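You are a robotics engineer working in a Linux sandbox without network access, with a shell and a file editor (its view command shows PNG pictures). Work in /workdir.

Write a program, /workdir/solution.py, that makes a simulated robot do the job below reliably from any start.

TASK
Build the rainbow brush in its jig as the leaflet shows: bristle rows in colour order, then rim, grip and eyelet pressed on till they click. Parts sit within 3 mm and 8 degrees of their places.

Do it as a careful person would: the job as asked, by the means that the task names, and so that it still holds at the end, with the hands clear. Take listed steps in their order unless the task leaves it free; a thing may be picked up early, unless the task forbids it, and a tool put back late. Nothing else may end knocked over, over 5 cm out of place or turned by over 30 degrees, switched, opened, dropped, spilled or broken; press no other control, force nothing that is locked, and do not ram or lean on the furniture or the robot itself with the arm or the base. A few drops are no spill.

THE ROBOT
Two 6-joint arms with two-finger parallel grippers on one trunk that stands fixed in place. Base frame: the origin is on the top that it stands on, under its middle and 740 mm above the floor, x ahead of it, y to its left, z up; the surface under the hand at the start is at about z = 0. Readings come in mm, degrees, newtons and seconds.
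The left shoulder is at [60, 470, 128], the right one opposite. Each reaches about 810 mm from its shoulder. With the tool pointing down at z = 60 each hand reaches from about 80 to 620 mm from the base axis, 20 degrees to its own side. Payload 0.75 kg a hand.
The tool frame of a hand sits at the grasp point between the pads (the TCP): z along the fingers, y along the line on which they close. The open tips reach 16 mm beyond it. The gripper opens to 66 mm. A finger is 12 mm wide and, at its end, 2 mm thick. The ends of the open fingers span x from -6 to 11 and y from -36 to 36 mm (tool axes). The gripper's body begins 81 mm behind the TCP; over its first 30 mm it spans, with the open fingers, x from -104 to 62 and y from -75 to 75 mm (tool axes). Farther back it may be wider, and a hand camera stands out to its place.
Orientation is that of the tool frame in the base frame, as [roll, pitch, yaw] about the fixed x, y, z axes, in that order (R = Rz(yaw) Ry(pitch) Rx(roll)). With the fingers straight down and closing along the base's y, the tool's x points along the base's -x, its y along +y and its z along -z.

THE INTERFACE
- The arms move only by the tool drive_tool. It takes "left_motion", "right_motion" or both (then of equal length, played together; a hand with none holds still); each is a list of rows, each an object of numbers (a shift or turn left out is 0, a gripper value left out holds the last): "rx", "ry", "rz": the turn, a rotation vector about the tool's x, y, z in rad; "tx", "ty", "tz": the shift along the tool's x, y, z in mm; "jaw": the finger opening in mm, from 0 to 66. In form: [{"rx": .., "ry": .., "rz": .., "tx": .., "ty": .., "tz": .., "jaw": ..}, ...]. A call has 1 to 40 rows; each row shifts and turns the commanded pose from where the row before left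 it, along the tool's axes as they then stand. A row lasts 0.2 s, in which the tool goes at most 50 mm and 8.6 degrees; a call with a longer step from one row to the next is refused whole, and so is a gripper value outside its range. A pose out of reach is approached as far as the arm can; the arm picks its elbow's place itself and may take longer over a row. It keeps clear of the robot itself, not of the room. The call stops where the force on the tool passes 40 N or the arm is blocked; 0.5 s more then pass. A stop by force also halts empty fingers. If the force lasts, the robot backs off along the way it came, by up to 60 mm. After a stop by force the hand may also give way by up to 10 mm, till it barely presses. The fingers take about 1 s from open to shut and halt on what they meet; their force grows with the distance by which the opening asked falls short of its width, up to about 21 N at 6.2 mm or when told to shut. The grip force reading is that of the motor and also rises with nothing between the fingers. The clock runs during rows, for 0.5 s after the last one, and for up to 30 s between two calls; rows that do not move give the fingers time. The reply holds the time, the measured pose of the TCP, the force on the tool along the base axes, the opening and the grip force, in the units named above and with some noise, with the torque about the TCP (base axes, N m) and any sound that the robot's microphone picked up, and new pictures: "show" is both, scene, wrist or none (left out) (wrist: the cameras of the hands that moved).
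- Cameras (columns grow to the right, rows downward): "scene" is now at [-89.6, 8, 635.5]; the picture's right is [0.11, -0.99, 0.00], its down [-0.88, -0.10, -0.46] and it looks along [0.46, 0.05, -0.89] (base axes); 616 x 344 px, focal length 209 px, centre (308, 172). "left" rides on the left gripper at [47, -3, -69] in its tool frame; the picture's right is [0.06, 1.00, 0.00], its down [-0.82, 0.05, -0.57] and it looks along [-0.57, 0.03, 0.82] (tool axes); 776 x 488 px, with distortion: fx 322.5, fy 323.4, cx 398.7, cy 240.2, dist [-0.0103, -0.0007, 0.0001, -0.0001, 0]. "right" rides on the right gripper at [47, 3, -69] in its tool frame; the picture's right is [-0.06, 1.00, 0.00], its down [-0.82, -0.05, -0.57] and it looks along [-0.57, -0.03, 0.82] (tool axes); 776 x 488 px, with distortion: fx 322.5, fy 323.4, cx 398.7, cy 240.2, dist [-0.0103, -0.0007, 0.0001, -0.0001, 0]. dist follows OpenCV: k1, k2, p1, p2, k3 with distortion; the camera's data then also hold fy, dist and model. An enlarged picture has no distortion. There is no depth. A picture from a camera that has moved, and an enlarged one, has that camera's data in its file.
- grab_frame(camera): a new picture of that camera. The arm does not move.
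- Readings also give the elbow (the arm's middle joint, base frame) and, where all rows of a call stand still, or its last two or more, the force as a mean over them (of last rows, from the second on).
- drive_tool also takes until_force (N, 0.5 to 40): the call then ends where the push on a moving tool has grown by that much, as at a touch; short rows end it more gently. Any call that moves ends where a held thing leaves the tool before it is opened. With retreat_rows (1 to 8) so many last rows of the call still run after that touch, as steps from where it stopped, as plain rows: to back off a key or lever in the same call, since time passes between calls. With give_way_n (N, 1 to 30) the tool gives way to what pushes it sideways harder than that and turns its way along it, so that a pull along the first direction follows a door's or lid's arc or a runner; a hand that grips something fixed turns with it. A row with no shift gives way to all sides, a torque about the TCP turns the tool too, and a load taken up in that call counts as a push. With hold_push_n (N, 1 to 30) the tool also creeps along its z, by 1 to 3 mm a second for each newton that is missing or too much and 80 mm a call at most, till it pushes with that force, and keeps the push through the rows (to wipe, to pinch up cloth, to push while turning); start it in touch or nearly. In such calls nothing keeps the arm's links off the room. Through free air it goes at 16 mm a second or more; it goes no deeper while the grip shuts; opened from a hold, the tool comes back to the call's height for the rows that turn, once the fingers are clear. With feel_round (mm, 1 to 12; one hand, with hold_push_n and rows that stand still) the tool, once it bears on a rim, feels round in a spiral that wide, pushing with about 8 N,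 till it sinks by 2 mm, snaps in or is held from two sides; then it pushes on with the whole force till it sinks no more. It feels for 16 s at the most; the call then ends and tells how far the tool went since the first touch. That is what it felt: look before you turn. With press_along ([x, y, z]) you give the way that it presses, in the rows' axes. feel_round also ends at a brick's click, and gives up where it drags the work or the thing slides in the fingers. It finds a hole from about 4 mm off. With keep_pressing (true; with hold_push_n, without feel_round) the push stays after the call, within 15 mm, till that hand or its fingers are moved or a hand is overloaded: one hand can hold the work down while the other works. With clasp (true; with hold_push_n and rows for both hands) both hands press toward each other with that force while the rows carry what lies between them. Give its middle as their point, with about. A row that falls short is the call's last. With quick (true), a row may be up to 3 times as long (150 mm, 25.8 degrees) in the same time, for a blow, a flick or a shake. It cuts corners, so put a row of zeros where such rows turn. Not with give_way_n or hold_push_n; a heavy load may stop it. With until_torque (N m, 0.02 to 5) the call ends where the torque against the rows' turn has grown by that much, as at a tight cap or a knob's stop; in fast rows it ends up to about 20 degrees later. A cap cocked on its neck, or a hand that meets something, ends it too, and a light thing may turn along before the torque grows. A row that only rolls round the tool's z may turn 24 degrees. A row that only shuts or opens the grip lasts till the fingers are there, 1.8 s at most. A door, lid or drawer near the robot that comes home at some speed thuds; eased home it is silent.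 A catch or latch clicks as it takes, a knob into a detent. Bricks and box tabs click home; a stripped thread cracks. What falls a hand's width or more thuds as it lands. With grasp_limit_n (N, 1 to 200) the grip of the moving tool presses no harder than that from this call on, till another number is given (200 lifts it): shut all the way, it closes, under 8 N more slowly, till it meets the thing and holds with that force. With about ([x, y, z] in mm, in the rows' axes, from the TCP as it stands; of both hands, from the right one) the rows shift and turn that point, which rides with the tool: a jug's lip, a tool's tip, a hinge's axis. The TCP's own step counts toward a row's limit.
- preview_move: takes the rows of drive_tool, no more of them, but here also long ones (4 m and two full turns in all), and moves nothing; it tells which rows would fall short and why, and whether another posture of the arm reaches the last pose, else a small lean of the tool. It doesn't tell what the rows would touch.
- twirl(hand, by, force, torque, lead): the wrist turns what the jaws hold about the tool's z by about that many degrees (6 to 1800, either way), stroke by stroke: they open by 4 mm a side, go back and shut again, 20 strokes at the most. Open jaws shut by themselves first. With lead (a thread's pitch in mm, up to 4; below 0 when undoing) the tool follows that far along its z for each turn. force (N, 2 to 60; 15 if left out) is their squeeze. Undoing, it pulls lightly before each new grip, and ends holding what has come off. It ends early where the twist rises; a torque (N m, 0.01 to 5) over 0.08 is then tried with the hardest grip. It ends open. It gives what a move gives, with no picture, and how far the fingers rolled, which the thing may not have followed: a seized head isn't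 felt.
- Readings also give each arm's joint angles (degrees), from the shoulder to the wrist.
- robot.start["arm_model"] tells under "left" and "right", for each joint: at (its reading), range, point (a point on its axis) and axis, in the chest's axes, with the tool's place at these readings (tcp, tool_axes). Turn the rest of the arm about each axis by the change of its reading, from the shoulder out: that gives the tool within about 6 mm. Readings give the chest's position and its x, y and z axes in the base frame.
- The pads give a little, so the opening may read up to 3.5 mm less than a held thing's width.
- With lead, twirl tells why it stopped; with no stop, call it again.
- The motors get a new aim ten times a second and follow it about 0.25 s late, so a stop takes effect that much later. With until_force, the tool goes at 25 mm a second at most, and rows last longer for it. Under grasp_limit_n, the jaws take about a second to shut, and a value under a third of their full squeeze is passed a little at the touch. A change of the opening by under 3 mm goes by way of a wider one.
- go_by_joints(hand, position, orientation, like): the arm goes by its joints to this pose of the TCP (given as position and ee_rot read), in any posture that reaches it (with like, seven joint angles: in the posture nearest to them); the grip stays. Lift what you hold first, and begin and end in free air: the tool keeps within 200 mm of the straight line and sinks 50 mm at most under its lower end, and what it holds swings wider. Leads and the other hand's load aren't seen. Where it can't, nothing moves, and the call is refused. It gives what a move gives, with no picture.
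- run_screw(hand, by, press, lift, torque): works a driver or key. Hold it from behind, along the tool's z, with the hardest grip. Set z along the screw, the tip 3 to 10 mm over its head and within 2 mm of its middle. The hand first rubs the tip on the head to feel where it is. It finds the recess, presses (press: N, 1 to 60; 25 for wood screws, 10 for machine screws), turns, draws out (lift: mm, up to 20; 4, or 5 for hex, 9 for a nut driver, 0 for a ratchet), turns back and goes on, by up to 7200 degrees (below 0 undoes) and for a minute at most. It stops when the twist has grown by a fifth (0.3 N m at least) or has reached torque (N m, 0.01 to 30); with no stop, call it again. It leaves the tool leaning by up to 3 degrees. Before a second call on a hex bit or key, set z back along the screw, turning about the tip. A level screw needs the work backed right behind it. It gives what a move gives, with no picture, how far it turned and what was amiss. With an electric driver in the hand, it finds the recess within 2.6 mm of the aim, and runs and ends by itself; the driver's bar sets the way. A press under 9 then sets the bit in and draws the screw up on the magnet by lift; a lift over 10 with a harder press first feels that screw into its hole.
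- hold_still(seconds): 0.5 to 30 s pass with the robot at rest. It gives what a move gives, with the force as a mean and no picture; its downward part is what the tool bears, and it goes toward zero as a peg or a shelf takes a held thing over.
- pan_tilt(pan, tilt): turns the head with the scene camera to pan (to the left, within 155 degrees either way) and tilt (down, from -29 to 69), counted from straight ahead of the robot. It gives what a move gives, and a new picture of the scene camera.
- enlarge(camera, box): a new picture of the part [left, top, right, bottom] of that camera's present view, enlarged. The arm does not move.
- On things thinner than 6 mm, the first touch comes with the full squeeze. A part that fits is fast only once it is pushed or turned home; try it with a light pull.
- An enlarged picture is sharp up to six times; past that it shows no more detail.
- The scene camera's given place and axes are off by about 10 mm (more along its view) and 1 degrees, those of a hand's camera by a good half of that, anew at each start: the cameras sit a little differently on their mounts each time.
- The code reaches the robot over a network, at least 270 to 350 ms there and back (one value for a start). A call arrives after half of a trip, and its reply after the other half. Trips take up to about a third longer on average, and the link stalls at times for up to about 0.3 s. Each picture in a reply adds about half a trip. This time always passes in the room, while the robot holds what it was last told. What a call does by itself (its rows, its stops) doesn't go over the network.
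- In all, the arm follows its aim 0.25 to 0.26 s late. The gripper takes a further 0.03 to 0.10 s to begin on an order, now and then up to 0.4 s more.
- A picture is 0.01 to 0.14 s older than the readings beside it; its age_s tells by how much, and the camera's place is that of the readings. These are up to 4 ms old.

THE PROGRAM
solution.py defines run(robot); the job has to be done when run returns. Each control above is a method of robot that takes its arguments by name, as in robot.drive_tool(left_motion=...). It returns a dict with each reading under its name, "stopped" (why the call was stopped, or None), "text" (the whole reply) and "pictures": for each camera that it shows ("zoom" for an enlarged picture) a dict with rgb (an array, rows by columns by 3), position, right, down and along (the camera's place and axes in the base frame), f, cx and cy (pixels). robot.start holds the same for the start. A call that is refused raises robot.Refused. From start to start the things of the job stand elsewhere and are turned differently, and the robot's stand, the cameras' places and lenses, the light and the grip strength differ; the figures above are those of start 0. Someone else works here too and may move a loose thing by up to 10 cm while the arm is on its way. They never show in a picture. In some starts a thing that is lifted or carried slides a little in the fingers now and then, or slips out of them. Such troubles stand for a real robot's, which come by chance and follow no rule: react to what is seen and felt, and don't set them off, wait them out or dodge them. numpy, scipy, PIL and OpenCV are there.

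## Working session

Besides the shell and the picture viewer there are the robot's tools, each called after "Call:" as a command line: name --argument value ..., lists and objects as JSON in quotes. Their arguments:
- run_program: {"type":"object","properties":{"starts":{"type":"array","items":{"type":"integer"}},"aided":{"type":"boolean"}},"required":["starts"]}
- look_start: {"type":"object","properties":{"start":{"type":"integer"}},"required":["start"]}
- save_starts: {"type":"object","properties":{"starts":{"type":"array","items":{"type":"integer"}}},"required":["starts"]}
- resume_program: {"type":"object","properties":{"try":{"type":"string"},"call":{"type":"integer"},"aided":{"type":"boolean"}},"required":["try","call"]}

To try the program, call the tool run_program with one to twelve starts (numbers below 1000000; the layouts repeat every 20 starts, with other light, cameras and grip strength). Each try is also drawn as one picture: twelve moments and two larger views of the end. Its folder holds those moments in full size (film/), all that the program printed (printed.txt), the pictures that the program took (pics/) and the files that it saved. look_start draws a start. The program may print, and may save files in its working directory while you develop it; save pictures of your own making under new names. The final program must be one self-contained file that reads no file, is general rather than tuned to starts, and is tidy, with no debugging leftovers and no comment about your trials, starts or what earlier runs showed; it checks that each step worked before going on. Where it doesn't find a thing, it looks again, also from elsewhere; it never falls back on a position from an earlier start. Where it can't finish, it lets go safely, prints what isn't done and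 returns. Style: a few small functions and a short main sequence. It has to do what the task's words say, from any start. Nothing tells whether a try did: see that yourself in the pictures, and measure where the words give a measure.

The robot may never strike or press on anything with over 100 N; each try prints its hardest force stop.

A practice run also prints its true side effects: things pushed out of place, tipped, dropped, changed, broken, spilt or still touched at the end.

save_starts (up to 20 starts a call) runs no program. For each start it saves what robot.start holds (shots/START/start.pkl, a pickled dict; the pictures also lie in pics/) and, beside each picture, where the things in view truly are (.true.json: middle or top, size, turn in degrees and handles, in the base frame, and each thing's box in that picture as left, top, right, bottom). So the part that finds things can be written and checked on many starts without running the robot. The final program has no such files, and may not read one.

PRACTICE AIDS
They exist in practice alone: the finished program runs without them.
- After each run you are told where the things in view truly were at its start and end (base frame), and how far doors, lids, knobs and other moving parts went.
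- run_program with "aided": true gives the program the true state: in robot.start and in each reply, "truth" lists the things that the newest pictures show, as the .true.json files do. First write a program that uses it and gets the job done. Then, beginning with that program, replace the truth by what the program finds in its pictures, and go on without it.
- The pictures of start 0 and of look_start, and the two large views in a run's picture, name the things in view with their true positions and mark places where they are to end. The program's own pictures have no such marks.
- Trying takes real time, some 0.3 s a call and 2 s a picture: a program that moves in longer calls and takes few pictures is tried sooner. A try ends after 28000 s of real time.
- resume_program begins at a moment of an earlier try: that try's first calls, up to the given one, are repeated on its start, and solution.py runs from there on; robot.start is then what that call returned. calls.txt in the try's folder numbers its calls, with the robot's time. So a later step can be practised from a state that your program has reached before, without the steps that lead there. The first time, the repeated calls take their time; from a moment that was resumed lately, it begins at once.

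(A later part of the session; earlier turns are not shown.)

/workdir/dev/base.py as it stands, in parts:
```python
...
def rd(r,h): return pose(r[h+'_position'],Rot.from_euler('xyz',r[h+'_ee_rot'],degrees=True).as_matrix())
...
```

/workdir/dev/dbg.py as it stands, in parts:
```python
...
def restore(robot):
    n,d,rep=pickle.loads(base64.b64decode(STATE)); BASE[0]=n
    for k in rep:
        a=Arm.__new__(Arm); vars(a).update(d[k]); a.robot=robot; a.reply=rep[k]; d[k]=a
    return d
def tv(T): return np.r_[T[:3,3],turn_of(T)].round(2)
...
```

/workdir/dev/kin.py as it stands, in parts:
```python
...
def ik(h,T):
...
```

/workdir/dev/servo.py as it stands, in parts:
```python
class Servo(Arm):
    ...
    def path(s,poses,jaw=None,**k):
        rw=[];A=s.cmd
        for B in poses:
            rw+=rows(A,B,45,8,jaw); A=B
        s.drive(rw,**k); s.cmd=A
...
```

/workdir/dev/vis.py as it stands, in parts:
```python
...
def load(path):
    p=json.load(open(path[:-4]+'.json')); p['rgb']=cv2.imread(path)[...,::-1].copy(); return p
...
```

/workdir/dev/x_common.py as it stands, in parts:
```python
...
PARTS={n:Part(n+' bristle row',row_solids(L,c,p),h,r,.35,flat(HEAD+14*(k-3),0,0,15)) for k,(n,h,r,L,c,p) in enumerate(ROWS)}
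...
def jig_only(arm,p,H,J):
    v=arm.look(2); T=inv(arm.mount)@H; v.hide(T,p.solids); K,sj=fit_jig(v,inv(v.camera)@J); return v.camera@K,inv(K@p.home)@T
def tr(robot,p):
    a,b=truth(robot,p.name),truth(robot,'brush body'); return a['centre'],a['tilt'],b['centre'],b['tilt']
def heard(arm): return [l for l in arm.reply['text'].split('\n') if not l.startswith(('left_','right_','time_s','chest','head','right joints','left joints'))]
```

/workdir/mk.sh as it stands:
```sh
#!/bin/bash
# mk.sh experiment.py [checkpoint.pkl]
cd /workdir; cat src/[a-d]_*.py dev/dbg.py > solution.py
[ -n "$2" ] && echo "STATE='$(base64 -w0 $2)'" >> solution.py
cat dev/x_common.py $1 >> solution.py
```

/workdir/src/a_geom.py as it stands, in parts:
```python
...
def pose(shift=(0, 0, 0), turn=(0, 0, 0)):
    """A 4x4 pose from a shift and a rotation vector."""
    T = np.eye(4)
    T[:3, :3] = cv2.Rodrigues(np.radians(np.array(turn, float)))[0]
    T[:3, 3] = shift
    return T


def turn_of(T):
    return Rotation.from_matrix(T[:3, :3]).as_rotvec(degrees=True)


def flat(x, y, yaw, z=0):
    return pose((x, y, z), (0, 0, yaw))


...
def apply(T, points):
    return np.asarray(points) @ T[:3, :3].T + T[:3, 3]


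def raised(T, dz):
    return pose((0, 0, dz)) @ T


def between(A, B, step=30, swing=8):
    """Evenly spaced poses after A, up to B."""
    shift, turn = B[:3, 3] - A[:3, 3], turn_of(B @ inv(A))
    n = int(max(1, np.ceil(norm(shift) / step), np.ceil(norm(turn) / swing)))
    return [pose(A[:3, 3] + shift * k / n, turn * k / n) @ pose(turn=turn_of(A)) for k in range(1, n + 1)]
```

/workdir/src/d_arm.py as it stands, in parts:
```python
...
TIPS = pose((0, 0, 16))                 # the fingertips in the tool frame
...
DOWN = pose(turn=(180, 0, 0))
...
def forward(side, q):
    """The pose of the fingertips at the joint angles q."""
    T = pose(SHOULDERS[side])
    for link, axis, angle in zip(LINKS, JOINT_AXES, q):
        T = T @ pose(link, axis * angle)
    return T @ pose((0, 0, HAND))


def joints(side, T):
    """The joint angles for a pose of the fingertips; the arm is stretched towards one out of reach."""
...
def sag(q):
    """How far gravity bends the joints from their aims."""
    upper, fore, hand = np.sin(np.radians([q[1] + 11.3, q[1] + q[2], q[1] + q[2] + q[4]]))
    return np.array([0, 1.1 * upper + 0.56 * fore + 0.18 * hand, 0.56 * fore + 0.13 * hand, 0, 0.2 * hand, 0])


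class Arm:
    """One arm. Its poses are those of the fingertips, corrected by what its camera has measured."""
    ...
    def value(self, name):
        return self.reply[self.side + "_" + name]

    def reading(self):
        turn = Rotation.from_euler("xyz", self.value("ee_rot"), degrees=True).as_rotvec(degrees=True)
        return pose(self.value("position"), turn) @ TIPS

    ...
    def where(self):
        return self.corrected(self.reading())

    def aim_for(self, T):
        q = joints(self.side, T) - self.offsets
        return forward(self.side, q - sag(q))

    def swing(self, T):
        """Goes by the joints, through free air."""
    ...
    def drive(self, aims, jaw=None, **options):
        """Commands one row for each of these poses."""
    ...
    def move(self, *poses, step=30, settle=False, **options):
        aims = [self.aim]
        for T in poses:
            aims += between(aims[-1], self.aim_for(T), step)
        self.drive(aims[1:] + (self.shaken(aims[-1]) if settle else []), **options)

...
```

```bash
cd /workdir; cat > dev/an6.py <<'E'
import sys,pickle; sys.path.insert(0,'dev')
from kin import *; from base import pose,rd
np.set_printoptions(suppress=True,linewidth=200,precision=2)
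L=pickle.load(open(sys.argv[1]+'/log.pkl','rb')); n,d,rep=pickle.load(open(sys.argv[2],'rb')); h='right'
for dec in (2,3,4):
  for order in (0,.5,1):
    C=d['R']['aim']@pose([0,0,-16],np.eye(3)); E=[]
    for n,k,r in L[1:]:
        if n=='drive_tool':
            for w in k[h+'_motion']:
                rv=np.array([round(w.get(a,0),dec) for a in('rx','ry','rz')])
                C=C@pose(Rot.from_rotvec(rv*order).apply([round(w.get(a,0),1) for a in('tx','ty','tz')]),Rot.from_rotvec(rv).as_matrix())
            M=rd(r,h)
            if len(k[h+'_motion'])==13: E.append(ik(h,M)-ik(h,C))
    E=np.array(E); print(dec,order,E[:10].mean(0),E[-10:].mean(0),E.std(0))
print(L[2][1]['right_motion'][:4]); print(L[2][2]['text'])
E
python3 dev/an6.py runs/014_start0 runs/012_start0/ck_hover.pkl
```

```text
2 0 [-0.9   2.78 -1.98  2.51  3.77 -1.82] [ -7.22  11.17 -19.33  28.48  29.33 -25.86] [2.37 3.16 6.52 9.85 9.64 9.17]
2 0.5 [-1.43  4.18 -4.04  2.58  4.41 -2.39] [-14.04  19.45 -32.91  34.31  30.92 -37.97] [ 4.75  5.79 10.86 12.1  10.06 13.6 ]
2 1 [-1.98  5.55 -6.01  2.64  5.   -2.99] [-23.1   26.47 -43.73  38.96  29.69 -50.83] [ 7.97  7.99 14.22 13.88  9.55 18.3 ]
3 0 [-0.25  1.31  0.45  0.74  0.1  -1.1 ] [-2.36  1.88 -0.67  6.21  1.15 -9.06] [0.79 0.23 0.45 2.05 0.44 2.98]
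3 0.5 [-0.73  2.48 -1.08  0.75  0.47 -1.58] [ -7.37  10.66 -11.5    6.47   2.77 -14.32] [2.49 3.06 3.93 2.15 0.9  4.78]
3 1 [-1.23  3.63 -2.55  0.76  0.79 -2.08] [-13.41  18.47 -19.73   6.67   2.66 -20.44] [4.58 5.57 6.49 2.22 0.83 6.9 ]
4 0 [ 0.11  1.22  0.6  -0.19 -0.07  0.19] [ 0.3   1.11  0.83 -0.68 -0.5   0.4 ] [0.08 0.13 0.14 0.21 0.21 0.12]
4 0.5 [-0.36  2.42 -0.99 -0.18  0.32 -0.28] [ -4.06  10.84 -11.16  -0.59   1.91  -3.92] [1.39 3.14 3.83 0.18 0.63 1.37]
4 1 [-0.85  3.61 -2.51 -0.17  0.68 -0.75] [ -9.44  19.69 -20.42  -0.43   2.46  -9.34] [3.23 6.03 6.75 0.13 0.78 3.23]
[{'tx': -5.3, 'ty': 3.9, 'tz': 5.6, 'rx': -0.0139, 'ry': 0.0056, 'rz': 0.0019}, {'tx': 11.4, 'ty': -7.7, 'tz': -11.6, 'rx': 0.027, 'ry': -0.0106, 'rz': -0.0037}, {'tx': -10.6, 'ty': 7.4, 'tz': 10.8, 'rx': -0.0253, 'ry': 0.0099, 'rz': 0.0035}, {'tx': 9.9, 'ty': -6.7, 'tz': -10.2, 'rx': 0.0236, 'ry': -0.0092, 'rz': -0.0033}]
time_s: 65.5
left_position: [250.3, 399.6, 215.8]
left_ee_rot: [-180.0, 0.0, -179.9]
left_force: [0.5, -0.7, -0.2]
left_wrist_torque: [0.0, -0.01, 0.03]
left_opening: 66.0
left_gripper_force: 0.1
left_joint angles: [20.2, -29.7, 0.0, 120.2, 0.1, 89.6, 20.3]
left_elbow: [-30.9, 504.1, 417.9]
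right_position: [369.5, -100.8, 55.2]
right_ee_rot: [178.4, 0.6, -95.2]
right_force: [2.6, 2.5, -1.0]
right_wrist_torque: [-0.06, 0.02, 0.02]
right_opening: 17.1
right_gripper_force: 21.8
right_joint angles: [49.4, 30.0, 0.0, 80.2, 1.7, 70.3, -36.1]
right_elbow: [190.9, -317.0, 357.8]
right joints allow a turn about the tool's z of: [210.0, -140.0]
chest position: [-0.0, 0.0, 127.8]
chest axes: [[1.0, 0.0, 0.0], [0.0, 1.0, 0.0], [0.0, 0.0, 1.0]]
head pan, tilt: [6.5, 62.4]
```

```bash
cd /workdir; cat > dev/e10.py <<'E'
def main(robot):
    R=Arm(robot,'right'); R.swing(flat(370,-140,-90,90)@DOWN)
    def row(**k): R.reply=robot.drive_tool(right_motion=[k])
    for key,big,small in (('tx',15,.3),('ty',15,.3),('tz',25,.3),('ry',.06,.002),('rx',.06,.002),('rz',.06,.002)):
        row(**{key:big}); A=R.reading()@inv(TIPS); q0=joints('right',R.reading()); out=[];qs=[]
        for i in range(22):
            row(**{key:small}); out.append(tv(inv(A)@R.reading()@inv(TIPS))); qs.append(joints('right',R.reading())-q0)
        print(key); print(np.array(out).T.round(1)); print(np.array(qs).T[:5].round(2))
        row(**{key:-big-22*small})
E
./mk.sh dev/e10.py
```

```text
(no output)
```

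Call:
run_program --starts '[0]' --aided true

```text
start 0: the program ran to its end; ended at 151 s after 145 calls; force stops 0; side effects: none; picture: runs/015_start0/film.png
truly, at the start (base frame, mm): red bristle row middle [241.0, 36.0, 14.0], turned 180.0 degrees; orange bristle row middle [238.0, -242.0, 14.0], turned 178.0 degrees; yellow bristle row middle [276.0, 296.0, 14.0], turned 49.0 degrees; green bristle row middle [453.0, -212.0, 14.0], turned -57.0 degrees; teal bristle row middle [271.0, -27.0, 14.0], turned 146.0 degrees; blue bristle row middle [484.0, -405.0, 14.0], turned 165.0 degrees; purple bristle row middle [336.0, 206.0, 14.0], turned -51.0 degrees; brush rim middle [134.0, -335.0, 5.0], turned 134.0 degrees; handle grip middle [493.0, 150.0, 6.0], turned -155.0 degrees; hanging eyelet middle [341.0, -295.0, 7.0], turned 63.0 degrees; brush body middle [370.0, -86.0, 16.0], turned -90.0 degrees; leaflet middle [616.0, -133.0, 133.0], turned -96.0 degrees; eyelet stand middle [335.0, -400.0, 5.0], turned -90.0 degrees
truly, at the end (base frame, mm): red bristle row middle [241.0, 36.0, 14.0], turned 180.0 degrees; orange bristle row middle [238.0, -242.0, 14.0], turned 178.0 degrees; yellow bristle row middle [276.0, 296.0, 14.0], turned 49.0 degrees; green bristle row middle [453.0, -212.0, 14.0], turned -57.0 degrees; teal bristle row middle [271.0, -27.0, 14.0], turned 146.0 degrees; blue bristle row middle [484.0, -405.0, 14.0], turned 165.0 degrees; purple bristle row middle [336.0, 206.0, 14.0], turned -51.0 degrees; brush rim middle [134.0, -335.0, 5.0], turned 134.0 degrees; handle grip middle [493.0, 150.0, 6.0], turned -155.0 degrees; brush body middle [370.0, -86.0, 16.0], turned -90.0 degrees; leaflet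 middle [616.0, -133.0, 133.0], turned -96.0 degrees; eyelet stand middle [335.0, -400.0, 5.0], turned -90.0 degrees
6  0.6 -0. ]
 [-0.  -0.  -0.1 -0.1 -0.3 -0.3 -0.3 -0.3  0.2  0.   0.  -0.1  0.4  0.3  0.2  0.2  0.1  0.7  0.6  0.5  0.3  1. ]
 [ 0.2  0.2  0.2  0.2  0.7  0.7  0.7  0.7  1.1  1.2  1.2  1.2  1.7  1.7  1.7  1.7  1.7  2.1  2.1  2.1  2.1  2.5]
 [ 0.1  0.1  0.1  0.1  0.2  0.2  0.2  0.2 -0.1  0.   0.   0.   0.2  0.2  0.2  0.2  0.2  0.   0.2  0.2  0.2 -0.1]
 [-0.  -0.  -0.  -0.  -0.  -0.  -0.  -0.   0.1  0.2  0.1  0.1  0.2  0.2  0.2  0.2  0.2  0.1  0.2  0.2  0.1  0.2]]
[[ 0.08  0.1   0.1   0.11  0.3   0.31  0.32  0.33  0.34  0.37  0.38  0.42  0.7   0.7   0.69  0.7   0.71  0.73  0.73  0.74  0.74  0.74]
 [-0.06 -0.09 -0.12 -0.13 -0.18 -0.22 -0.23 -0.24 -0.38 -0.36 -0.4  -0.43 -0.53 -0.56 -0.58 -0.59 -0.61 -0.84 -0.94 -0.94 -0.96 -1.1 ]
 [ 0.11  0.15  0.18  0.2   0.25  0.31  0.33  0.34  0.68  0.61  0.67  0.7   0.98  1.01  1.02  1.04  1.05  1.55  1.68  1.66  1.65  2.04]
 [-0.23 -0.23 -0.23 -0.23 -0.71 -0.71 -0.71 -0.71 -0.83 -0.98 -0.98 -0.98 -1.55 -1.55 -1.55 -1.55 -1.55 -1.74 -1.88 -1.88 -1.88 -2.01]
 [-0.1  -0.11 -0.11 -0.12 -0.37 -0.39 -0.4  -0.4  -1.08 -1.02 -1.04 -1.04 -1.37 -1.37 -1.36 -1.37 -1.36 -2.04 -1.91 -1.9  -1.87 -2.6 ]]
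rz
[[-0.1 -0.2 -0.3 -0.3 -0.4 -0.4 -0.4 -0.5 -0.5 -1.2 -1.2 -1.  -1.  -1.1 -1.2 -0.7 -0.8 -0.9 -0.9 -1.  -1.1 -1.1]
 [ 0.  -0.1 -0.2 -0.5 -0.6 -0.6 -0.7 -0.8 -0.8 -0.9 -0.9 -1.  -1.  -1.  -1.   0.7  0.6  0.6  0.4  0.2  0.  -0. ]
 [-0.1 -0.2 -0.3 -0.2 -0.2 -0.2 -0.2 -0.2 -0.2 -0.3 -0.3 -0.2 -0.2 -0.1 -0.2 -0.  -0.1 -0.2 -0.2 -0.3 -0.5 -0.5]
 [ 0.   0.   0.   0.   0.   0.   0.   0.   0.   0.1  0.1  0.1  0.1  0.1  0.1 -0.4 -0.4 -0.4 -0.4 -0.4 -0.4 -0.4]
 [ 0.   0.  -0.1 -0.1 -0.1 -0.1 -0.1 -0.1 -0.1 -0.2 -0.2 -0.2 -0.2 -0.2 -0.2 -0.2 -0.2 -0.2 -0.2 -0.2 -0.3 -0.3]
 [ 0.1  0.1  0.1  0.6  0.6  0.7  0.7  0.7  0.7  1.3  1.3  1.3  1.3  1.3  1.4  1.8  1.8  1.8  1.8  1.9  2.4  2.4]]
[[ 0.01  0.01 -0.02 -0.05 -0.05 -0.05 -0.06 -0.06 -0.06 -0.01 -0.01 -0.02 -0.02 -0.03 -0.02 -0.06 -0.06 -0.06 -0.08 -0.08 -0.12 -0.13]
 [ 0.01  0.03  0.    0.05  0.07  0.07  0.08  0.11  0.11  0.12  0.12  0.11  0.11  0.13  0.14  0.07  0.09  0.11  0.14  0.16  0.13  0.15]
 [-0.03 -0.09 -0.06 -0.11 -0.15 -0.15 -0.17 -0.21 -0.21 -0.25 -0.25 -0.22 -0.22 -0.22 -0.26 -0.11 -0.16 -0.21 -0.25 -0.31 -0.31 -0.33]
 [-0.   -0.    0.07  0.06  0.06  0.06  0.06  0.06  0.06  0.04  0.04  0.04  0.04  0.04  0.04  0.44  0.44  0.44  0.44  0.44  0.5   0.5 ]
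 [ 0.02  0.06 -0.02 -0.01  0.    0.    0.01  0.03  0.03 -0.09 -0.09 -0.11 -0.11 -0.12 -0.1   0.13  0.16  0.2   0.21  0.24  0.19  0.19]]
```

```bash
cd /workdir; head -61 runs/015_start0/printed.txt
```

```text
tx
[[ 0.2  0.9  1.   1.1  1.3  1.4  2.4  2.5  2.6  2.8  2.9  4.1  4.3  4.4  4.6  4.8  5.   5.2  5.3  5.6  5.8  7. ]
 [ 0.1  0.7  0.7  0.7  0.7  0.7  0.6  0.7  0.7  0.7  0.8  0.7  0.7  0.7  0.8  0.8  0.9  0.9  1.   1.   1.1  0.8]
 [ 0.   1.   0.9  0.9  0.8  0.8  0.9  0.9  0.9  0.9  0.8  0.9  0.9  0.8  0.9  0.8  0.8  0.8  0.8  0.6  0.5  0.2]
 [ 0.  -0.1 -0.1 -0.1 -0.1 -0.1 -0.1 -0.1 -0.1 -0.1 -0.1 -0.1 -0.1 -0.1 -0.1 -0.1 -0.1 -0.1 -0.1 -0.1 -0.1 -0.1]
 [ 0.1  0.1  0.1  0.1  0.1  0.1  0.1  0.1  0.1  0.1  0.1  0.1  0.1  0.1  0.1  0.1  0.1  0.1  0.1  0.1  0.1  0.1]
 [-0.1 -0.1 -0.1 -0.1 -0.1 -0.1 -0.1 -0.1 -0.1 -0.1 -0.1 -0.1 -0.1 -0.1 -0.1 -0.1 -0.1 -0.1 -0.1 -0.1 -0.1 -0.1]]
[[ 0.02 -0.02 -0.03 -0.03 -0.05 -0.06 -0.16 -0.16 -0.17 -0.19 -0.19 -0.31 -0.32 -0.33 -0.34 -0.36 -0.37 -0.39 -0.39 -0.42 -0.42 -0.56]
 [ 0.01 -0.06 -0.08 -0.09 -0.13 -0.14 -0.25 -0.28 -0.29 -0.32 -0.35 -0.49 -0.52 -0.53 -0.57 -0.6  -0.64 -0.66 -0.69 -0.74 -0.79 -0.92]
 [-0.01  0.3   0.31  0.33  0.36  0.38  0.57  0.61  0.63  0.67  0.7   0.94  0.98  0.99  1.06  1.09  1.15  1.19  1.23  1.26  1.31  1.46]
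 [-0.07  0.    0.    0.    0.    0.    0.    0.    0.    0.    0.   -0.   -0.   -0.   -0.   -0.   -0.   -0.   -0.   -0.   -0.   -0.  ]
 [ 0.08 -0.09 -0.08 -0.09 -0.09 -0.09 -0.18 -0.19 -0.2  -0.21 -0.21 -0.31 -0.32 -0.31 -0.35 -0.34 -0.37 -0.38 -0.39 -0.38 -0.39 -0.4 ]]
ty
[[ 0.3  0.3  0.3  0.4  0.4  0.5  0.6  1.2  1.3  1.3  1.1  1.2  1.2  1.3  1.3  1.3  1.1  1.1  1.2  1.   0.8  0.9]
 [ 0.4  0.4  0.5  0.4  0.6  0.7  0.8  1.6  1.7  1.8  2.5  2.7  2.8  2.9  3.   3.3  4.2  4.4  4.5  4.5  4.9  5.1]
 [ 0.2  0.1 -0.1 -0.8 -0.9 -0.9 -1.  -0.8 -0.9 -0.9 -1.  -1.  -1.1 -1.1 -1.2 -1.4 -1.2 -1.2 -1.2 -1.  -1.2 -1.2]
 [-0.  -0.  -0.   0.1  0.1  0.1  0.1 -0.  -0.  -0.  -0.  -0.  -0.  -0.  -0.  -0.  -0.  -0.  -0.   0.1 -0.  -0. ]
 [ 0.   0.   0.   0.   0.   0.   0.  -0.  -0.  -0.   0.1  0.1  0.1  0.1  0.1  0.1  0.1  0.1  0.1 -0.  -0.  -0. ]
 [-0.  -0.  -0.  -0.  -0.  -0.  -0.   0.1  0.2  0.1  0.2  0.2  0.1  0.1  0.2  0.1  0.2  0.2  0.2  0.2  0.2  0.2]]
[[ 0.01  0.01  0.02  0.04  0.06  0.06  0.06  0.05  0.05  0.06  0.18  0.19  0.2   0.2   0.21  0.24  0.34  0.36  0.36  0.38  0.4   0.41]
 [-0.08 -0.08 -0.11 -0.19 -0.22 -0.25 -0.28 -0.41 -0.44 -0.45 -0.47 -0.51 -0.52 -0.55 -0.57 -0.62 -0.69 -0.71 -0.74 -0.79 -0.78 -0.82]
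 [ 0.16  0.15  0.15  0.14  0.17  0.21  0.23  0.47  0.5   0.52  0.52  0.58  0.59  0.63  0.64  0.67  0.82  0.86  0.9   1.02  0.96  1.02]
 [ 0.    0.    0.   -0.08 -0.08 -0.08 -0.08  0.    0.    0.   -0.07 -0.07 -0.07 -0.07 -0.07 -0.07 -0.07 -0.07 -0.07 -0.08  0.    0.  ]
 [-0.08 -0.07 -0.04 -0.01 -0.01 -0.02 -0.02 -0.06 -0.06 -0.07  0.02 -0.    0.01 -0.01  0.    0.02 -0.06 -0.07 -0.09 -0.3  -0.18 -0.2 ]]
tz
[[ 0.   0.1 -0.2  0.2  0.3  0.5  0.4  0.8  0.6  0.5  0.5  0.6  0.9  0.8  0.9  0.8  0.9  0.6  0.5  0.3  0.4  0.6]
 [-0.1  0.  -0.2 -0.2 -0.1  0.   0.   0.2 -0.1 -0.   0.1  0.2 -0.1 -0.1  0.1 -0.   0.1  0.2  0.1 -0.1  0.   0.1]
 [ 1.1  1.3  1.6  2.6  2.9  3.1  3.3  3.8  4.3  4.6  4.8  5.   5.4  5.9  6.   6.2  6.4  7.   7.3  7.6  7.9  8.1]
 [-0.  -0.   0.1 -0.  -0.  -0.   0.  -0.1 -0.  -0.  -0.  -0.  -0.1 -0.1 -0.1 -0.1 -0.1 -0.1 -0.  -0.  -0.  -0. ]
 [ 0.   0.  -0.1  0.   0.   0.   0.1  0.1  0.   0.   0.   0.   0.1  0.1  0.1  0.1  0.1  0.1  0.   0.   0.   0. ]
 [-0.  -0.   0.  -0.  -0.  -0.  -0.  -0.  -0.  -0.  -0.  -0.  -0.  -0.  -0.  -0.  -0.  -0.  -0.  -0.  -0.  -0. ]]
[[-0.01 -0.01  0.   -0.04 -0.04 -0.04 -0.   -0.05 -0.06 -0.04 -0.03 -0.03 -0.09 -0.08 -0.07 -0.07 -0.07 -0.04 -0.03 -0.04 -0.04 -0.04]
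 [ 0.08  0.07  0.06  0.16  0.15  0.12  0.2   0.22  0.22  0.24  0.24  0.23  0.34  0.39  0.36  0.39  0.38  0.45  0.4   0.47  0.47  0.44]
 [ 0.09  0.16  0.23  0.27  0.34  0.43  0.35  0.42  0.51  0.54  0.58  0.64  0.54  0.57  0.64  0.62  0.68  0.7   0.83  0.78  0.85  0.93]
 [ 0.    0.   -0.01  0.    0.    0.   -0.07  0.01  0.    0.    0.    0.    0.01  0.01  0.01  0.01  0.01  0.   -0.   -0.   -0.   -0.  ]
 [-0.17 -0.22 -0.43 -0.43 -0.5  -0.55 -0.48 -0.49 -0.73 -0.78 -0.82 -0.87 -0.74 -0.82 -0.86 -0.87 -0.92 -1.   -1.24 -1.25 -1.32 -1.37]]
ry
[[ 0.1  0.   0.4  0.2  0.   0.4  0.2  0.1  0.4  0.2  0.6  0.4  0.2  0.1 -0.   0.5  0.4  0.2  0.1  0.7  0.5  0.4]
 [-0.2 -0.3 -0.5 -0.8 -0.9 -1.2 -1.3 -1.3 -1.7 -1.7 -1.4 -1.5 -1.8 -2.  -2.  -1.6 -1.5 -1.6 -1.7 -1.3 -1.6 -1.7]
 [-0.2 -0.3 -0.1 -0.3 -0.4 -0.1 -0.2 -0.2  0.2  0.1  0.2  0.2  0.6  0.5  0.5  0.  -0.1 -0.2 -0.3  0.  -0.7 -0.8]
 [ 0.   0.  -0.  -0.  -0.   0.   0.   0.   0.   0.   0.   0.  -0.1 -0.1 -0.1 -0.2 -0.2 -0.2 -0.2 -0.2  0.1  0.2]
 [ 0.1  0.1  0.4  0.4  0.4  0.7  0.7  0.7  1.   1.   1.2  1.2  1.4  1.5  1.5  1.8  1.8  1.8  1.8  2.   2.3  2.3]
 [-0.  -0.  -0.  -0.  -0.  -0.  -0.  -0.1 -0.  -0.  -0.  -0.   0.1  0.1  0.1  0.1  0.1  0.1  0.1  0.2  0.3  0.3]]
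[[ 0.    0.    0.04  0.03  0.03  0.06  0.07  0.08  0.1   0.12  0.17  0.18  0.19  0.21  0.22  0.27  0.28  0.29  0.29  0.33  0.5   0.53]
 [ 0.05  0.07  0.2   0.26  0.3   0.45  0.48  0.49  0.68  0.7   0.71  0.75  0.99  1.08  1.09  1.15  1.14  1.18  1.2   1.19  1.24  1.22]
 [-0.12 -0.17 -0.33 -0.46 -0.53 -0.7  -0.77 -0.79 -0.99 -1.05 -1.04 -1.1  -1.39 -1.54 -1.57 -1.73 -1.74 -1.82 -1.88 -1.78 -1.99 -1.98]
 [-0.07 -0.07 -0.27 -0.27 -0.27 -0.47 -0.47 -0.47 -0.67 -0.67 -0.8  -0.8  -0.85 -0.92 -0.92 -1.04 -1.04 -1.04 -1.04 -1.16 -1.57 -1.65]
 [ 0.14  0.17  0.42  0.49  0.54  0.77  0.82  0.82  1.06  1.1   1.23  1.25  1.52  1.67  1.67  2.08  2.1   2.14  2.17  2.25  2.45  2.39]]
rx
[[ 0.2  0.2  0.3  0.3 -0.2 -0.1 -0.1 -0.1 -0.5 -0.4 -0.3 -0.4 -0.6 -0.5 -0.4 -0.4 -0.4 -0.1  1.   0.9  0.9  0.7]
 [ 0.   0.2  0.3  0.4 -0.1  0.1  0.2  0.3 -0.4 -0.7 -0.5 -0.2  0.2  0.3  0.3  0.4  0.5  0.2  0.5  0.6  0.6 -0. ]
 [-0.  -0.  -0.1 -0.1 -0.3 -0.3 -0.3 -0.3  0.2  0.   0.  -0.1  0.4  0.3  0.2  0.2  0.1  0.7  0.6  0.5  0.3  1. ]
 [ 0.2  0.2  0.2  0.2  0.7  0.7  0.7  0.7  1.1  1.2  1.2  1.2  1.7  1.7  1.7  1.7  1.7  2.1  2.1  2.1  2.1  2.5]
 [ 0.1  0.1  0.1  0.1  0.2  0.2  0.2  0.2 -0.1  0.   0.   0.   0.2  0.2  0.2  0.2  0.2  0.   0.2  0.2  0.2 -0.1]
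 [-0.  -0.  -0.  -0.  -0.  -0.  -0.  -0.   0.1  0.2  0.1  0.1  0.2  0.2  0.2  0.2  0.2  0.1  0.2  0.2  0.1  0.2]]
[[ 0.08  0.1   0.1   0.11  0.3   0.31  0.32  0.33  0.34  0.37  0.38  0.42  0.7   0.7   0.69  0.7   0.71  0.73  0.73  0.74  0.74  0.74]
 [-0.06 -0.09 -0.12 -0.13 -0.18 -0.22 -0.23 -0.24 -0.38 -0.36 -0.4  -0.43 -0.53 -0.56 -0.58 -0.59 -0.61 -0.84 -0.94 -0.94 -0.96 -1.1 ]
 [ 0.11  0.15  0.18  0.2   0.25  0.31  0.33  0.34  0.68  0.61  0.67  0.7   0.98  1.01  1.02  1.04  1.05  1.55  1.68  1.66  1.65  2.04]
 [-0.23 -0.23 -0.23 -0.23 -0.71 -0.71 -0.71 -0.71 -0.83 -0.98 -0.98 -0.98 -1.55 -1.55 -1.55 -1.55 -1.55 -1.74 -1.88 -1.88 -1.88 -2.01]
 [-0.1  -0.11 -0.11 -0.12 -0.37 -0.39 -0.4  -0.4  -1.08 -1.02 -1.04 -1.04 -1.37 -1.37 -1.36 -1.37 -1.36 -2.04 -1.91 -1.9  -1.87 -2.6 ]]
rz
```

```bash
cd /workdir; cat > dev/e11.py <<'E'
def main(robot):
    d=restore(robot); R,L,H,J=d['R'],d['L'],d['H'],d['J']; p=PARTS['red']
    def part(): return inv(J@p.home)@R.where()@H
    back=pose((2,-2,9))
    def land(aim): R.drive([back@aim,back@aim,raised(aim,3),aim])
    R.move(raised(J@p.home,30)@inv(H))
    for dx,dy in ((0,0),(.4,0),(-.4,0),(0,.4),(0,-.4),(.8,0),(-.8,0),(0,.8),(0,-.8),(0,0),(0,0)):
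        G=raised(J@p.home@pose((dx,dy,0)),11)@inv(H); aim=raised(R.aim_for(G),-2); log=[]
        for i in range(8):
            land(aim); e=G[:3,3]-R.where()[:3,3]; log.append(e.round(1))
            if i==1: J,E=jig_only(R,p,H,J); G=raised(J@p.home@pose((dx,dy,0)),11)@inv(H); e=G[:3,3]-R.where()[:3,3]
            if i>1 and norm(e[:2])<.25 and e[2]>-1: break
            aim=pose(e*[.8,.8,.7])@aim
        a=tv(part()); z=a[2]-9
        R.drive([raised(aim,-z-3)]); b=tv(part())
        print(dx,dy,i,'hover',a,'down',b[:3],R.value('force'),heard(R),tr(robot,p),np.array(log).T.tolist() if dx==dy==0 else '')
        up=R.aim_for(R.where()); R.drive([raised(up,k) for k in (0,4,8,12,16,20,26)])
E
./mk.sh dev/e11.py runs/012_start0/ck_hover.pkl
```

```text
(no output)
```

Call:
resume_program --try "012_start0" --call 28 --aided true

```text
start 0: the program ran to its end; ended at 234 s after 115 calls; force stops 0; side effects: rb red is still touched; picture: runs/016_start0/film.png
truly, at the start (base frame, mm): red bristle row middle [241.0, 36.0, 14.0], turned 180.0 degrees; orange bristle row middle [238.0, -242.0, 14.0], turned 178.0 degrees; yellow bristle row middle [276.0, 296.0, 14.0], turned 49.0 degrees; green bristle row middle [453.0, -212.0, 14.0], turned -57.0 degrees; teal bristle row middle [271.0, -27.0, 14.0], turned 146.0 degrees; blue bristle row middle [484.0, -405.0, 14.0], turned 165.0 degrees; purple bristle row middle [336.0, 206.0, 14.0], turned -51.0 degrees; brush rim middle [134.0, -335.0, 5.0], turned 134.0 degrees; handle grip middle [493.0, 150.0, 6.0], turned -155.0 degrees; hanging eyelet middle [341.0, -295.0, 7.0], turned 63.0 degrees; brush body middle [370.0, -86.0, 16.0], turned -90.0 degrees; leaflet middle [616.0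, -133.0, 133.0], turned -96.0 degrees; eyelet stand middle [335.0, -400.0, 5.0], turned -90.0 degrees
truly, at the end (base frame, mm): red bristle row middle [370.0, -101.0, 54.0], turned -89.0 degrees; orange bristle row middle [238.0, -242.0, 14.0], turned 178.0 degrees; yellow bristle row middle [276.0, 296.0, 14.0], turned 49.0 degrees; green bristle row middle [453.0, -212.0, 14.0], turned -57.0 degrees; teal bristle row middle [271.0, -27.0, 14.0], turned 146.0 degrees; blue bristle row middle [484.0, -405.0, 14.0], turned 165.0 degrees; purple bristle row middle [336.0, 206.0, 14.0], turned -51.0 degrees; brush rim middle [134.0, -335.0, 5.0], turned 134.0 degrees; handle grip middle [493.0, 150.0, 6.0], turned -155.0 degrees; brush body middle [370.0, -87.0, 16.0], turned -90.0 degrees; leaflet middle [616.0, -133.0, 133.0], turned -96.0 degrees; eyelet stand middle [335.0, -400.0, 5.0], turned -90.0 degrees
0 0 3 hover [-0.07  0.15 11.97  0.57  0.41 -0.04] down [-1.53  0.96 10.4 ] [1.3, 1.5, 1.4] [] ([371.0, -97.0, 38.0], 1, [370.0, -86.0, 16.0], 0) [[-2.9, -0.4, 0.7, 0.1], [-1.7, 0.5, 0.9, -0.1], [-5.1, 1.1, 1.0, -1.0]]
0.4 0 7 hover [-0.3   0.66 11.31  0.42  0.81  0.11] down [-0.31  0.79  8.32] [0.2, 0.2, 1.6] [] ([370.0, -98.0, 36.0], 1, [370.0, -86.0, 16.0], 0) 
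-0.4 0 7 hover [-0.31  0.1  11.49  0.18  0.55  0.23] down [-2.17  1.36 10.53] [1.4, 1.0, 1.3] [] ([371.0, -96.0, 39.0], 1, [370.0, -86.0, 16.0], 0) 
0 0.4 7 hover [ 0.07  0.57  9.97  0.8   0.59 -0.05] down [-0.27  0.68  7.98] [0.9, 0.8, 2.0] [] ([371.0, -98.0, 36.0], 1, [371.0, -86.0, 16.0], 0) 
0 -0.4 4 hover [-0.26 -0.14 11.38  0.76  0.69 -0.18] down [-0.91  0.52  9.1 ] [2.3, 0.7, 9.0] [] ([371.0, -98.0, 37.0], 1, [370.0, -87.0, 16.0], 0) 
0.8 0 7 hover [ 0.39  0.56 10.93  0.88  0.39 -0.19] down [-0.71  1.29  9.67] [0.7, 1.2, 6.8] [] ([372.0, -98.0, 38.0], 1, [370.0, -87.0, 16.0], 0) 
-0.8 0 7 hover [-0.3   0.18 11.37  0.37  0.56  0.1 ] down [-1.5   1.15  9.59] [-0.7, -1.0, 8.1] [] ([372.0, -97.0, 38.0], 1, [370.0, -87.0, 16.0], 0) 
0 0.8 7 hover [0.42 0.63 9.42 0.86 0.63 0.31] down [-0.04  0.88  9.24] [-0.5, 0.1, 2.8] [] ([371.0, -98.0, 37.0], 1, [371.0, -86.0, 16.0], 0) 
0 -0.8 7 hover [-0.55  0.   10.19  0.44  0.57  0.15] down [-0.73  0.24  8.9 ] [1.1, 0.1, 5.9] [] ([371.0, -98.0, 37.0], 1, [370.0, -87.0, 16.0], 0) 
0 0 7 hover [-0.67 -0.09 11.1   0.52  0.77  0.25] down [-2.22  1.14  9.74] [1.0, 0.7, 5.1] [] ([372.0, -97.0, 38.0], 1, [370.0, -87.0, 16.0], 0) [[-2.5, -1.0, -0.6, -0.1, 0.3, 0.6, 0.4, 0.2], [-1.2, 0.3, 0.6, 0.6, 0.6, 0.3, -0.4, -0.6], [-8.0, -1.2, 0.2, 0.4, 0.6, 0.3, 0.0, -0.1]]
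0 0 7 hover [-0.24  0.59 11.01  0.55  0.62  0.12] down [-0.64  0.41  9.02] [0.5, 0.7, 5.7] [] ([371.0, -98.0, 37.0], 1, [371.0, -87.0, 16.0], 0) [[-2.0, -0.8, 0.4, 1.3, 0.2, -0.0, -0.4, -0.4], [-2.0, -0.6, 0.6, 0.9, -0.4, -0.6, -0.3, -0.2], [-7.8, -1.9, 1.6, 0.7, -0.1, -0.2, -0.1, 0.0]]
```

```bash
cd /workdir; cat >> dev/x_common.py <<'E'
KP=np.array([43,265,227,10.4,37,10.4])
def jacobian(side,q):
    T=forward(side,q); return np.array([(forward(side,q+.01*e)[:3,3]-T[:3,3])/np.radians(.01) for e in np.eye(6)]).T/1000
def pushed(arm,aim,F,joints_=(0,1,2,3,4)):
    q=joints(arm.side,aim); dq=np.degrees(jacobian(arm.side,q).T@F/KP); m=np.zeros(6); m[list(joints_)]=1
    return forward(arm.side,q+dq*m)
E
cat > dev/e12.py <<'E'
def main(robot):
    d=restore(robot); R,L,H,J=d['R'],d['L'],d['H'],d['J']; p=PARTS['red']
    c=np.array([4.5,14.5,0]); tilt=np.array([-3,8,0])
    def corner(): return apply(inv(J@p.home)@R.where()@H,c)-c-(.4,.4,9)
    def goal(off,k=1): return J@p.home@pose(c+(.4,.4,9)+off,tilt*k)@pose(-c)@inv(H)
    R.move(raised(J@p.home,30)@inv(H))
    for dx,dy in ((0,0),(.8,0),(-.8,0),(0,.8),(0,-.8),(.8,.8),(-.8,-.8),(-1.5,-1.5),(.8,-1.5),(-1.5,.8)):
        off=np.array([-1.4+dx,-1.4+dy,1.5]); u=J[:3,:3]@(1,1,0); aim=raised(R.aim_for(goal(off)),-5); log=[]
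        for i in range(5):
            top=pose(-6*u+(0,0,30))@aim; R.drive(between(R.aim,top,15)+[top,pose((0,0,18))@aim,raised(aim,9),raised(aim,4),aim])
            if i==0: J,E=jig_only(R,p,H,J)
            e=off-corner(); log.append(e.round(1))
            if norm(e[:2])<.5 and e[2]>-1.5: break
            aim=pose(J[:3,:3]@e)@aim
        a=corner(); aim=raised(aim,-a[2]-1.8)
        R.drive([aim]); b=corner()
        aim=pushed(R,aim,u*1.0,(3,4)); R.drive([aim,aim]); c1=corner()
        aim=raised(aim,-5); R.drive([raised(aim,2.5),aim]); c2=corner()
        print(dx,dy,i,'hover',a,'dip',b,'push',c1,'down',c2,R.value('force'),heard(R),tr(robot,p),np.array(log).T.tolist())
        up=R.aim_for(R.where()); R.drive([raised(up,k) for k in (0,4,8,12,16,20,26)])
E
./mk.sh dev/e12.py runs/012_start0/ck_hover.pkl
```

```text
(no output)
```

Call:
resume_program --try "012_start0" --call 28 --aided true

```text
start 0: the program ran to its end; ended at 180 s after 77 calls; force stops 0; side effects: rb red is still touched; picture: runs/017_start0/film.png
truly, at the start (base frame, mm): red bristle row middle [241.0, 36.0, 14.0], turned 180.0 degrees; orange bristle row middle [238.0, -242.0, 14.0], turned 178.0 degrees; yellow bristle row middle [276.0, 296.0, 14.0], turned 49.0 degrees; green bristle row middle [453.0, -212.0, 14.0], turned -57.0 degrees; teal bristle row middle [271.0, -27.0, 14.0], turned 146.0 degrees; blue bristle row middle [484.0, -405.0, 14.0], turned 165.0 degrees; purple bristle row middle [336.0, 206.0, 14.0], turned -51.0 degrees; brush rim middle [134.0, -335.0, 5.0], turned 134.0 degrees; handle grip middle [493.0, 150.0, 6.0], turned -155.0 degrees; hanging eyelet middle [341.0, -295.0, 7.0], turned 63.0 degrees; brush body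 middle [370.0, -86.0, 16.0], turned -90.0 degrees; leaflet middle [616.0, -133.0, 133.0], turned -96.0 degrees; eyelet stand middle [335.0, -400.0, 5.0], turned -90.0 degrees
truly, at the end (base frame, mm): red bristle row middle [371.0, -99.0, 55.0], turned -89.0 degrees; orange bristle row middle [238.0, -242.0, 14.0], turned 178.0 degrees; yellow bristle row middle [276.0, 296.0, 14.0], turned 49.0 degrees; green bristle row middle [453.0, -212.0, 14.0], turned -57.0 degrees; teal bristle row middle [271.0, -27.0, 14.0], turned 146.0 degrees; blue bristle row middle [484.0, -405.0, 14.0], turned 165.0 degrees; purple bristle row middle [336.0, 206.0, 14.0], turned -51.0 degrees; brush rim middle [134.0, -335.0, 5.0], turned 134.0 degrees; handle grip middle [493.0, 150.0, 6.0], turned -155.0 degrees; brush body middle [371.0, -86.0, 16.0], turned -90.0 degrees; leaflet middle [616.0, -133.0, 133.0], turned -96.0 degrees; eyelet stand middle [335.0, -400.0, 5.0], turned -90.0 degrees
0 0 3 hover [-1.62 -1.43  2.15] dip [-1.92 -1.42 -0.32] push [-0.28 -0.04 -2.42] down [-0.51  0.23 -4.32] [-1.6, 0.7, 4.9] [] ([371.0, -100.0, 34.0], 7, [371.0, -87.0, 16.0], 0) [[3.0, 0.6, -0.9, 0.2], [-1.5, 0.6, -0.2, 0.0], [-3.8, -0.3, 0.5, -0.6]]
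0.8 0 3 hover [-1.03 -1.46  1.83] dip [-0.75 -1.57 -0.84] push [-0.63 -0.66 -2.48] down [-1.01 -0.1  -5.17] [-1.1, 1.0, 2.8] [] ([371.0, -100.0, 33.0], 8, [370.0, -87.0, 16.0], 0) [[3.7, 0.7, -1.1, 0.4], [-1.1, 0.8, -0.5, 0.1], [-4.7, 1.1, -0.5, -0.3]]
-0.8 0 2 hover [-1.91 -1.66  1.6 ] dip [-1.53 -1.45 -0.96] push [-0.93 -0.38 -2.63] down [-1.32 -0.35 -3.99] [-1.2, 1.5, 6.2] [] ([371.0, -100.0, 34.0], 8, [371.0, -87.0, 16.0], 0) [[2.8, 0.5, -0.3], [-1.2, -0.1, 0.3], [-4.3, -0.3, -0.1]]
0 0.8 1 hover [-1.13 -0.74  1.5 ] dip [-1.52 -0.39 -1.2 ] push [-1.   -0.02 -2.9 ] down [-1.08 -0.09 -3.97] [-2.6, 1.4, 6.5] [] ([372.0, -100.0, 34.0], 8, [371.0, -87.0, 16.0], 0) [[3.1, -0.3], [-1.6, 0.1], [-5.0, -0.0]]
0 -0.8 2 hover [-1.81 -2.22  1.38] dip [-1.2  -2.67 -0.73] push [-0.92 -0.84 -1.73] down [-1.18 -0.27 -3.75] [-1.6, 2.6, 5.6] [] ([371.0, -100.0, 35.0], 8, [370.0, -87.0, 16.0], 0) [[3.3, 0.6, 0.4], [-1.4, 0.3, 0.0], [-4.6, 0.2, 0.1]]
0.8 0.8 1 hover [-0.89 -0.7   2.11] dip [-0.46 -0.71 -1.96] push [-0.72 -0.93 -2.53] down [-0.98 -0.41 -4.59] [-1.5, 1.1, 3.2] [] ([371.0, -100.0, 34.0], 8, [370.0, -87.0, 16.0], 0) [[3.2, 0.3], [-1.3, 0.1], [-4.0, -0.6]]
-0.8 -0.8 1 hover [-2.39 -2.13  1.11] dip [-2.16 -2.27 -0.4 ] push [-2.25 -1.55 -0.54] down [-2.4  -1.   -1.03] [-0.6, 0.0, 12.5] [] ([371.0, -99.0, 37.0], 8, [371.0, -87.0, 16.0], 0) [[3.3, 0.2], [-1.2, -0.1], [-4.5, 0.4]]
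-1.5 -1.5 1 hover [-2.81 -2.62  1.54] dip [-3.47 -2.26 -0.56] push [-3.42 -1.79 -0.57] down [-3.25 -0.98 -0.4 ] [-1.4, -1.2, 11.9] [] ([371.0, -98.0, 38.0], 8, [371.0, -86.0, 16.0], 0) [[2.5, -0.1], [-1.2, -0.3], [-4.6, -0.0]]
0.8 -1.5 1 hover [-0.31 -3.13  0.8 ] dip [-0.61 -3.36 -0.5 ] push [-0.59 -2.84 -0.64] down [-1.22 -0.99 -3.51] [0.1, 1.7, 4.1] [] ([370.0, -100.0, 35.0], 8, [370.0, -86.0, 16.0], 0) [[3.4, -0.3], [-2.2, 0.2], [-4.7, 0.7]]
-1.5 0.8 1 hover [-3.26 -0.77  1.64] dip [-4.17 -0.52 -0.77] push [-4.15 -0.19 -0.74] down [-4.32  0.1  -0.96] [-1.6, 1.0, 12.6] [] ([372.0, -97.0, 38.0], 8, [371.0, -86.0, 16.0], 0) [[3.5, 0.4], [-0.7, 0.2], [-4.3, -0.1]]
```

```bash
cd /workdir; cat > dev/e13.py <<'E'
def glide(a,T,B,hold,step=8):
    q=joints(a.side,a.where()); aims=[]
    for P in between(a.where(),T,step,4):
        n=joints(a.side,P); r=n-a.offsets; aims.append(forward(a.side,r-sag(r)+B*np.clip((n-q)/.05,-1,1))); s=np.clip((n-q)/.05,-1,1); q=n
    a.drive(aims+aims[-1:]*hold+[a.aim_for(T)]); return s
def main(robot):
    R=Arm(robot,'right'); rng=np.random.default_rng(0); B=np.array([.33,.7,.62,.1,.15,.2]); D=[]
    for c in ((370,-140,90),(200,-100,90),(420,-30,90)):
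      T0=flat(c[0],c[1],-90,c[2])@DOWN; R.swing(T0)
      for hold,sz in ((1,10),(1,1.5),(3,1.5)):
        E=[];S=[];X=[]
        for i in range(14):
            T=pose(T0[:3,3]+rng.normal(0,sz,3))@pose(turn=turn_of(T0))@pose(turn=rng.normal(0,sz/5,3)); s=glide(R,T,B,hold)
            E.append(joints('right',R.where())-joints('right',T)); S.append(s); X.append(R.where()[:3,3]-T[:3,3])
        E,S=np.array(E),np.array(S); fit=np.array([np.polyfit(S[:,j],E[:,j],1) for j in range(6)])
        print(c,hold,sz,'gain',fit[:,0],'bias',fit[:,1],'res',(E-S*fit[:,0]-fit[:,1]).std(0),'xyz',np.mean(X,0),np.std(X,0))
E
./mk.sh dev/e13.py
```

```text
(no output)
```

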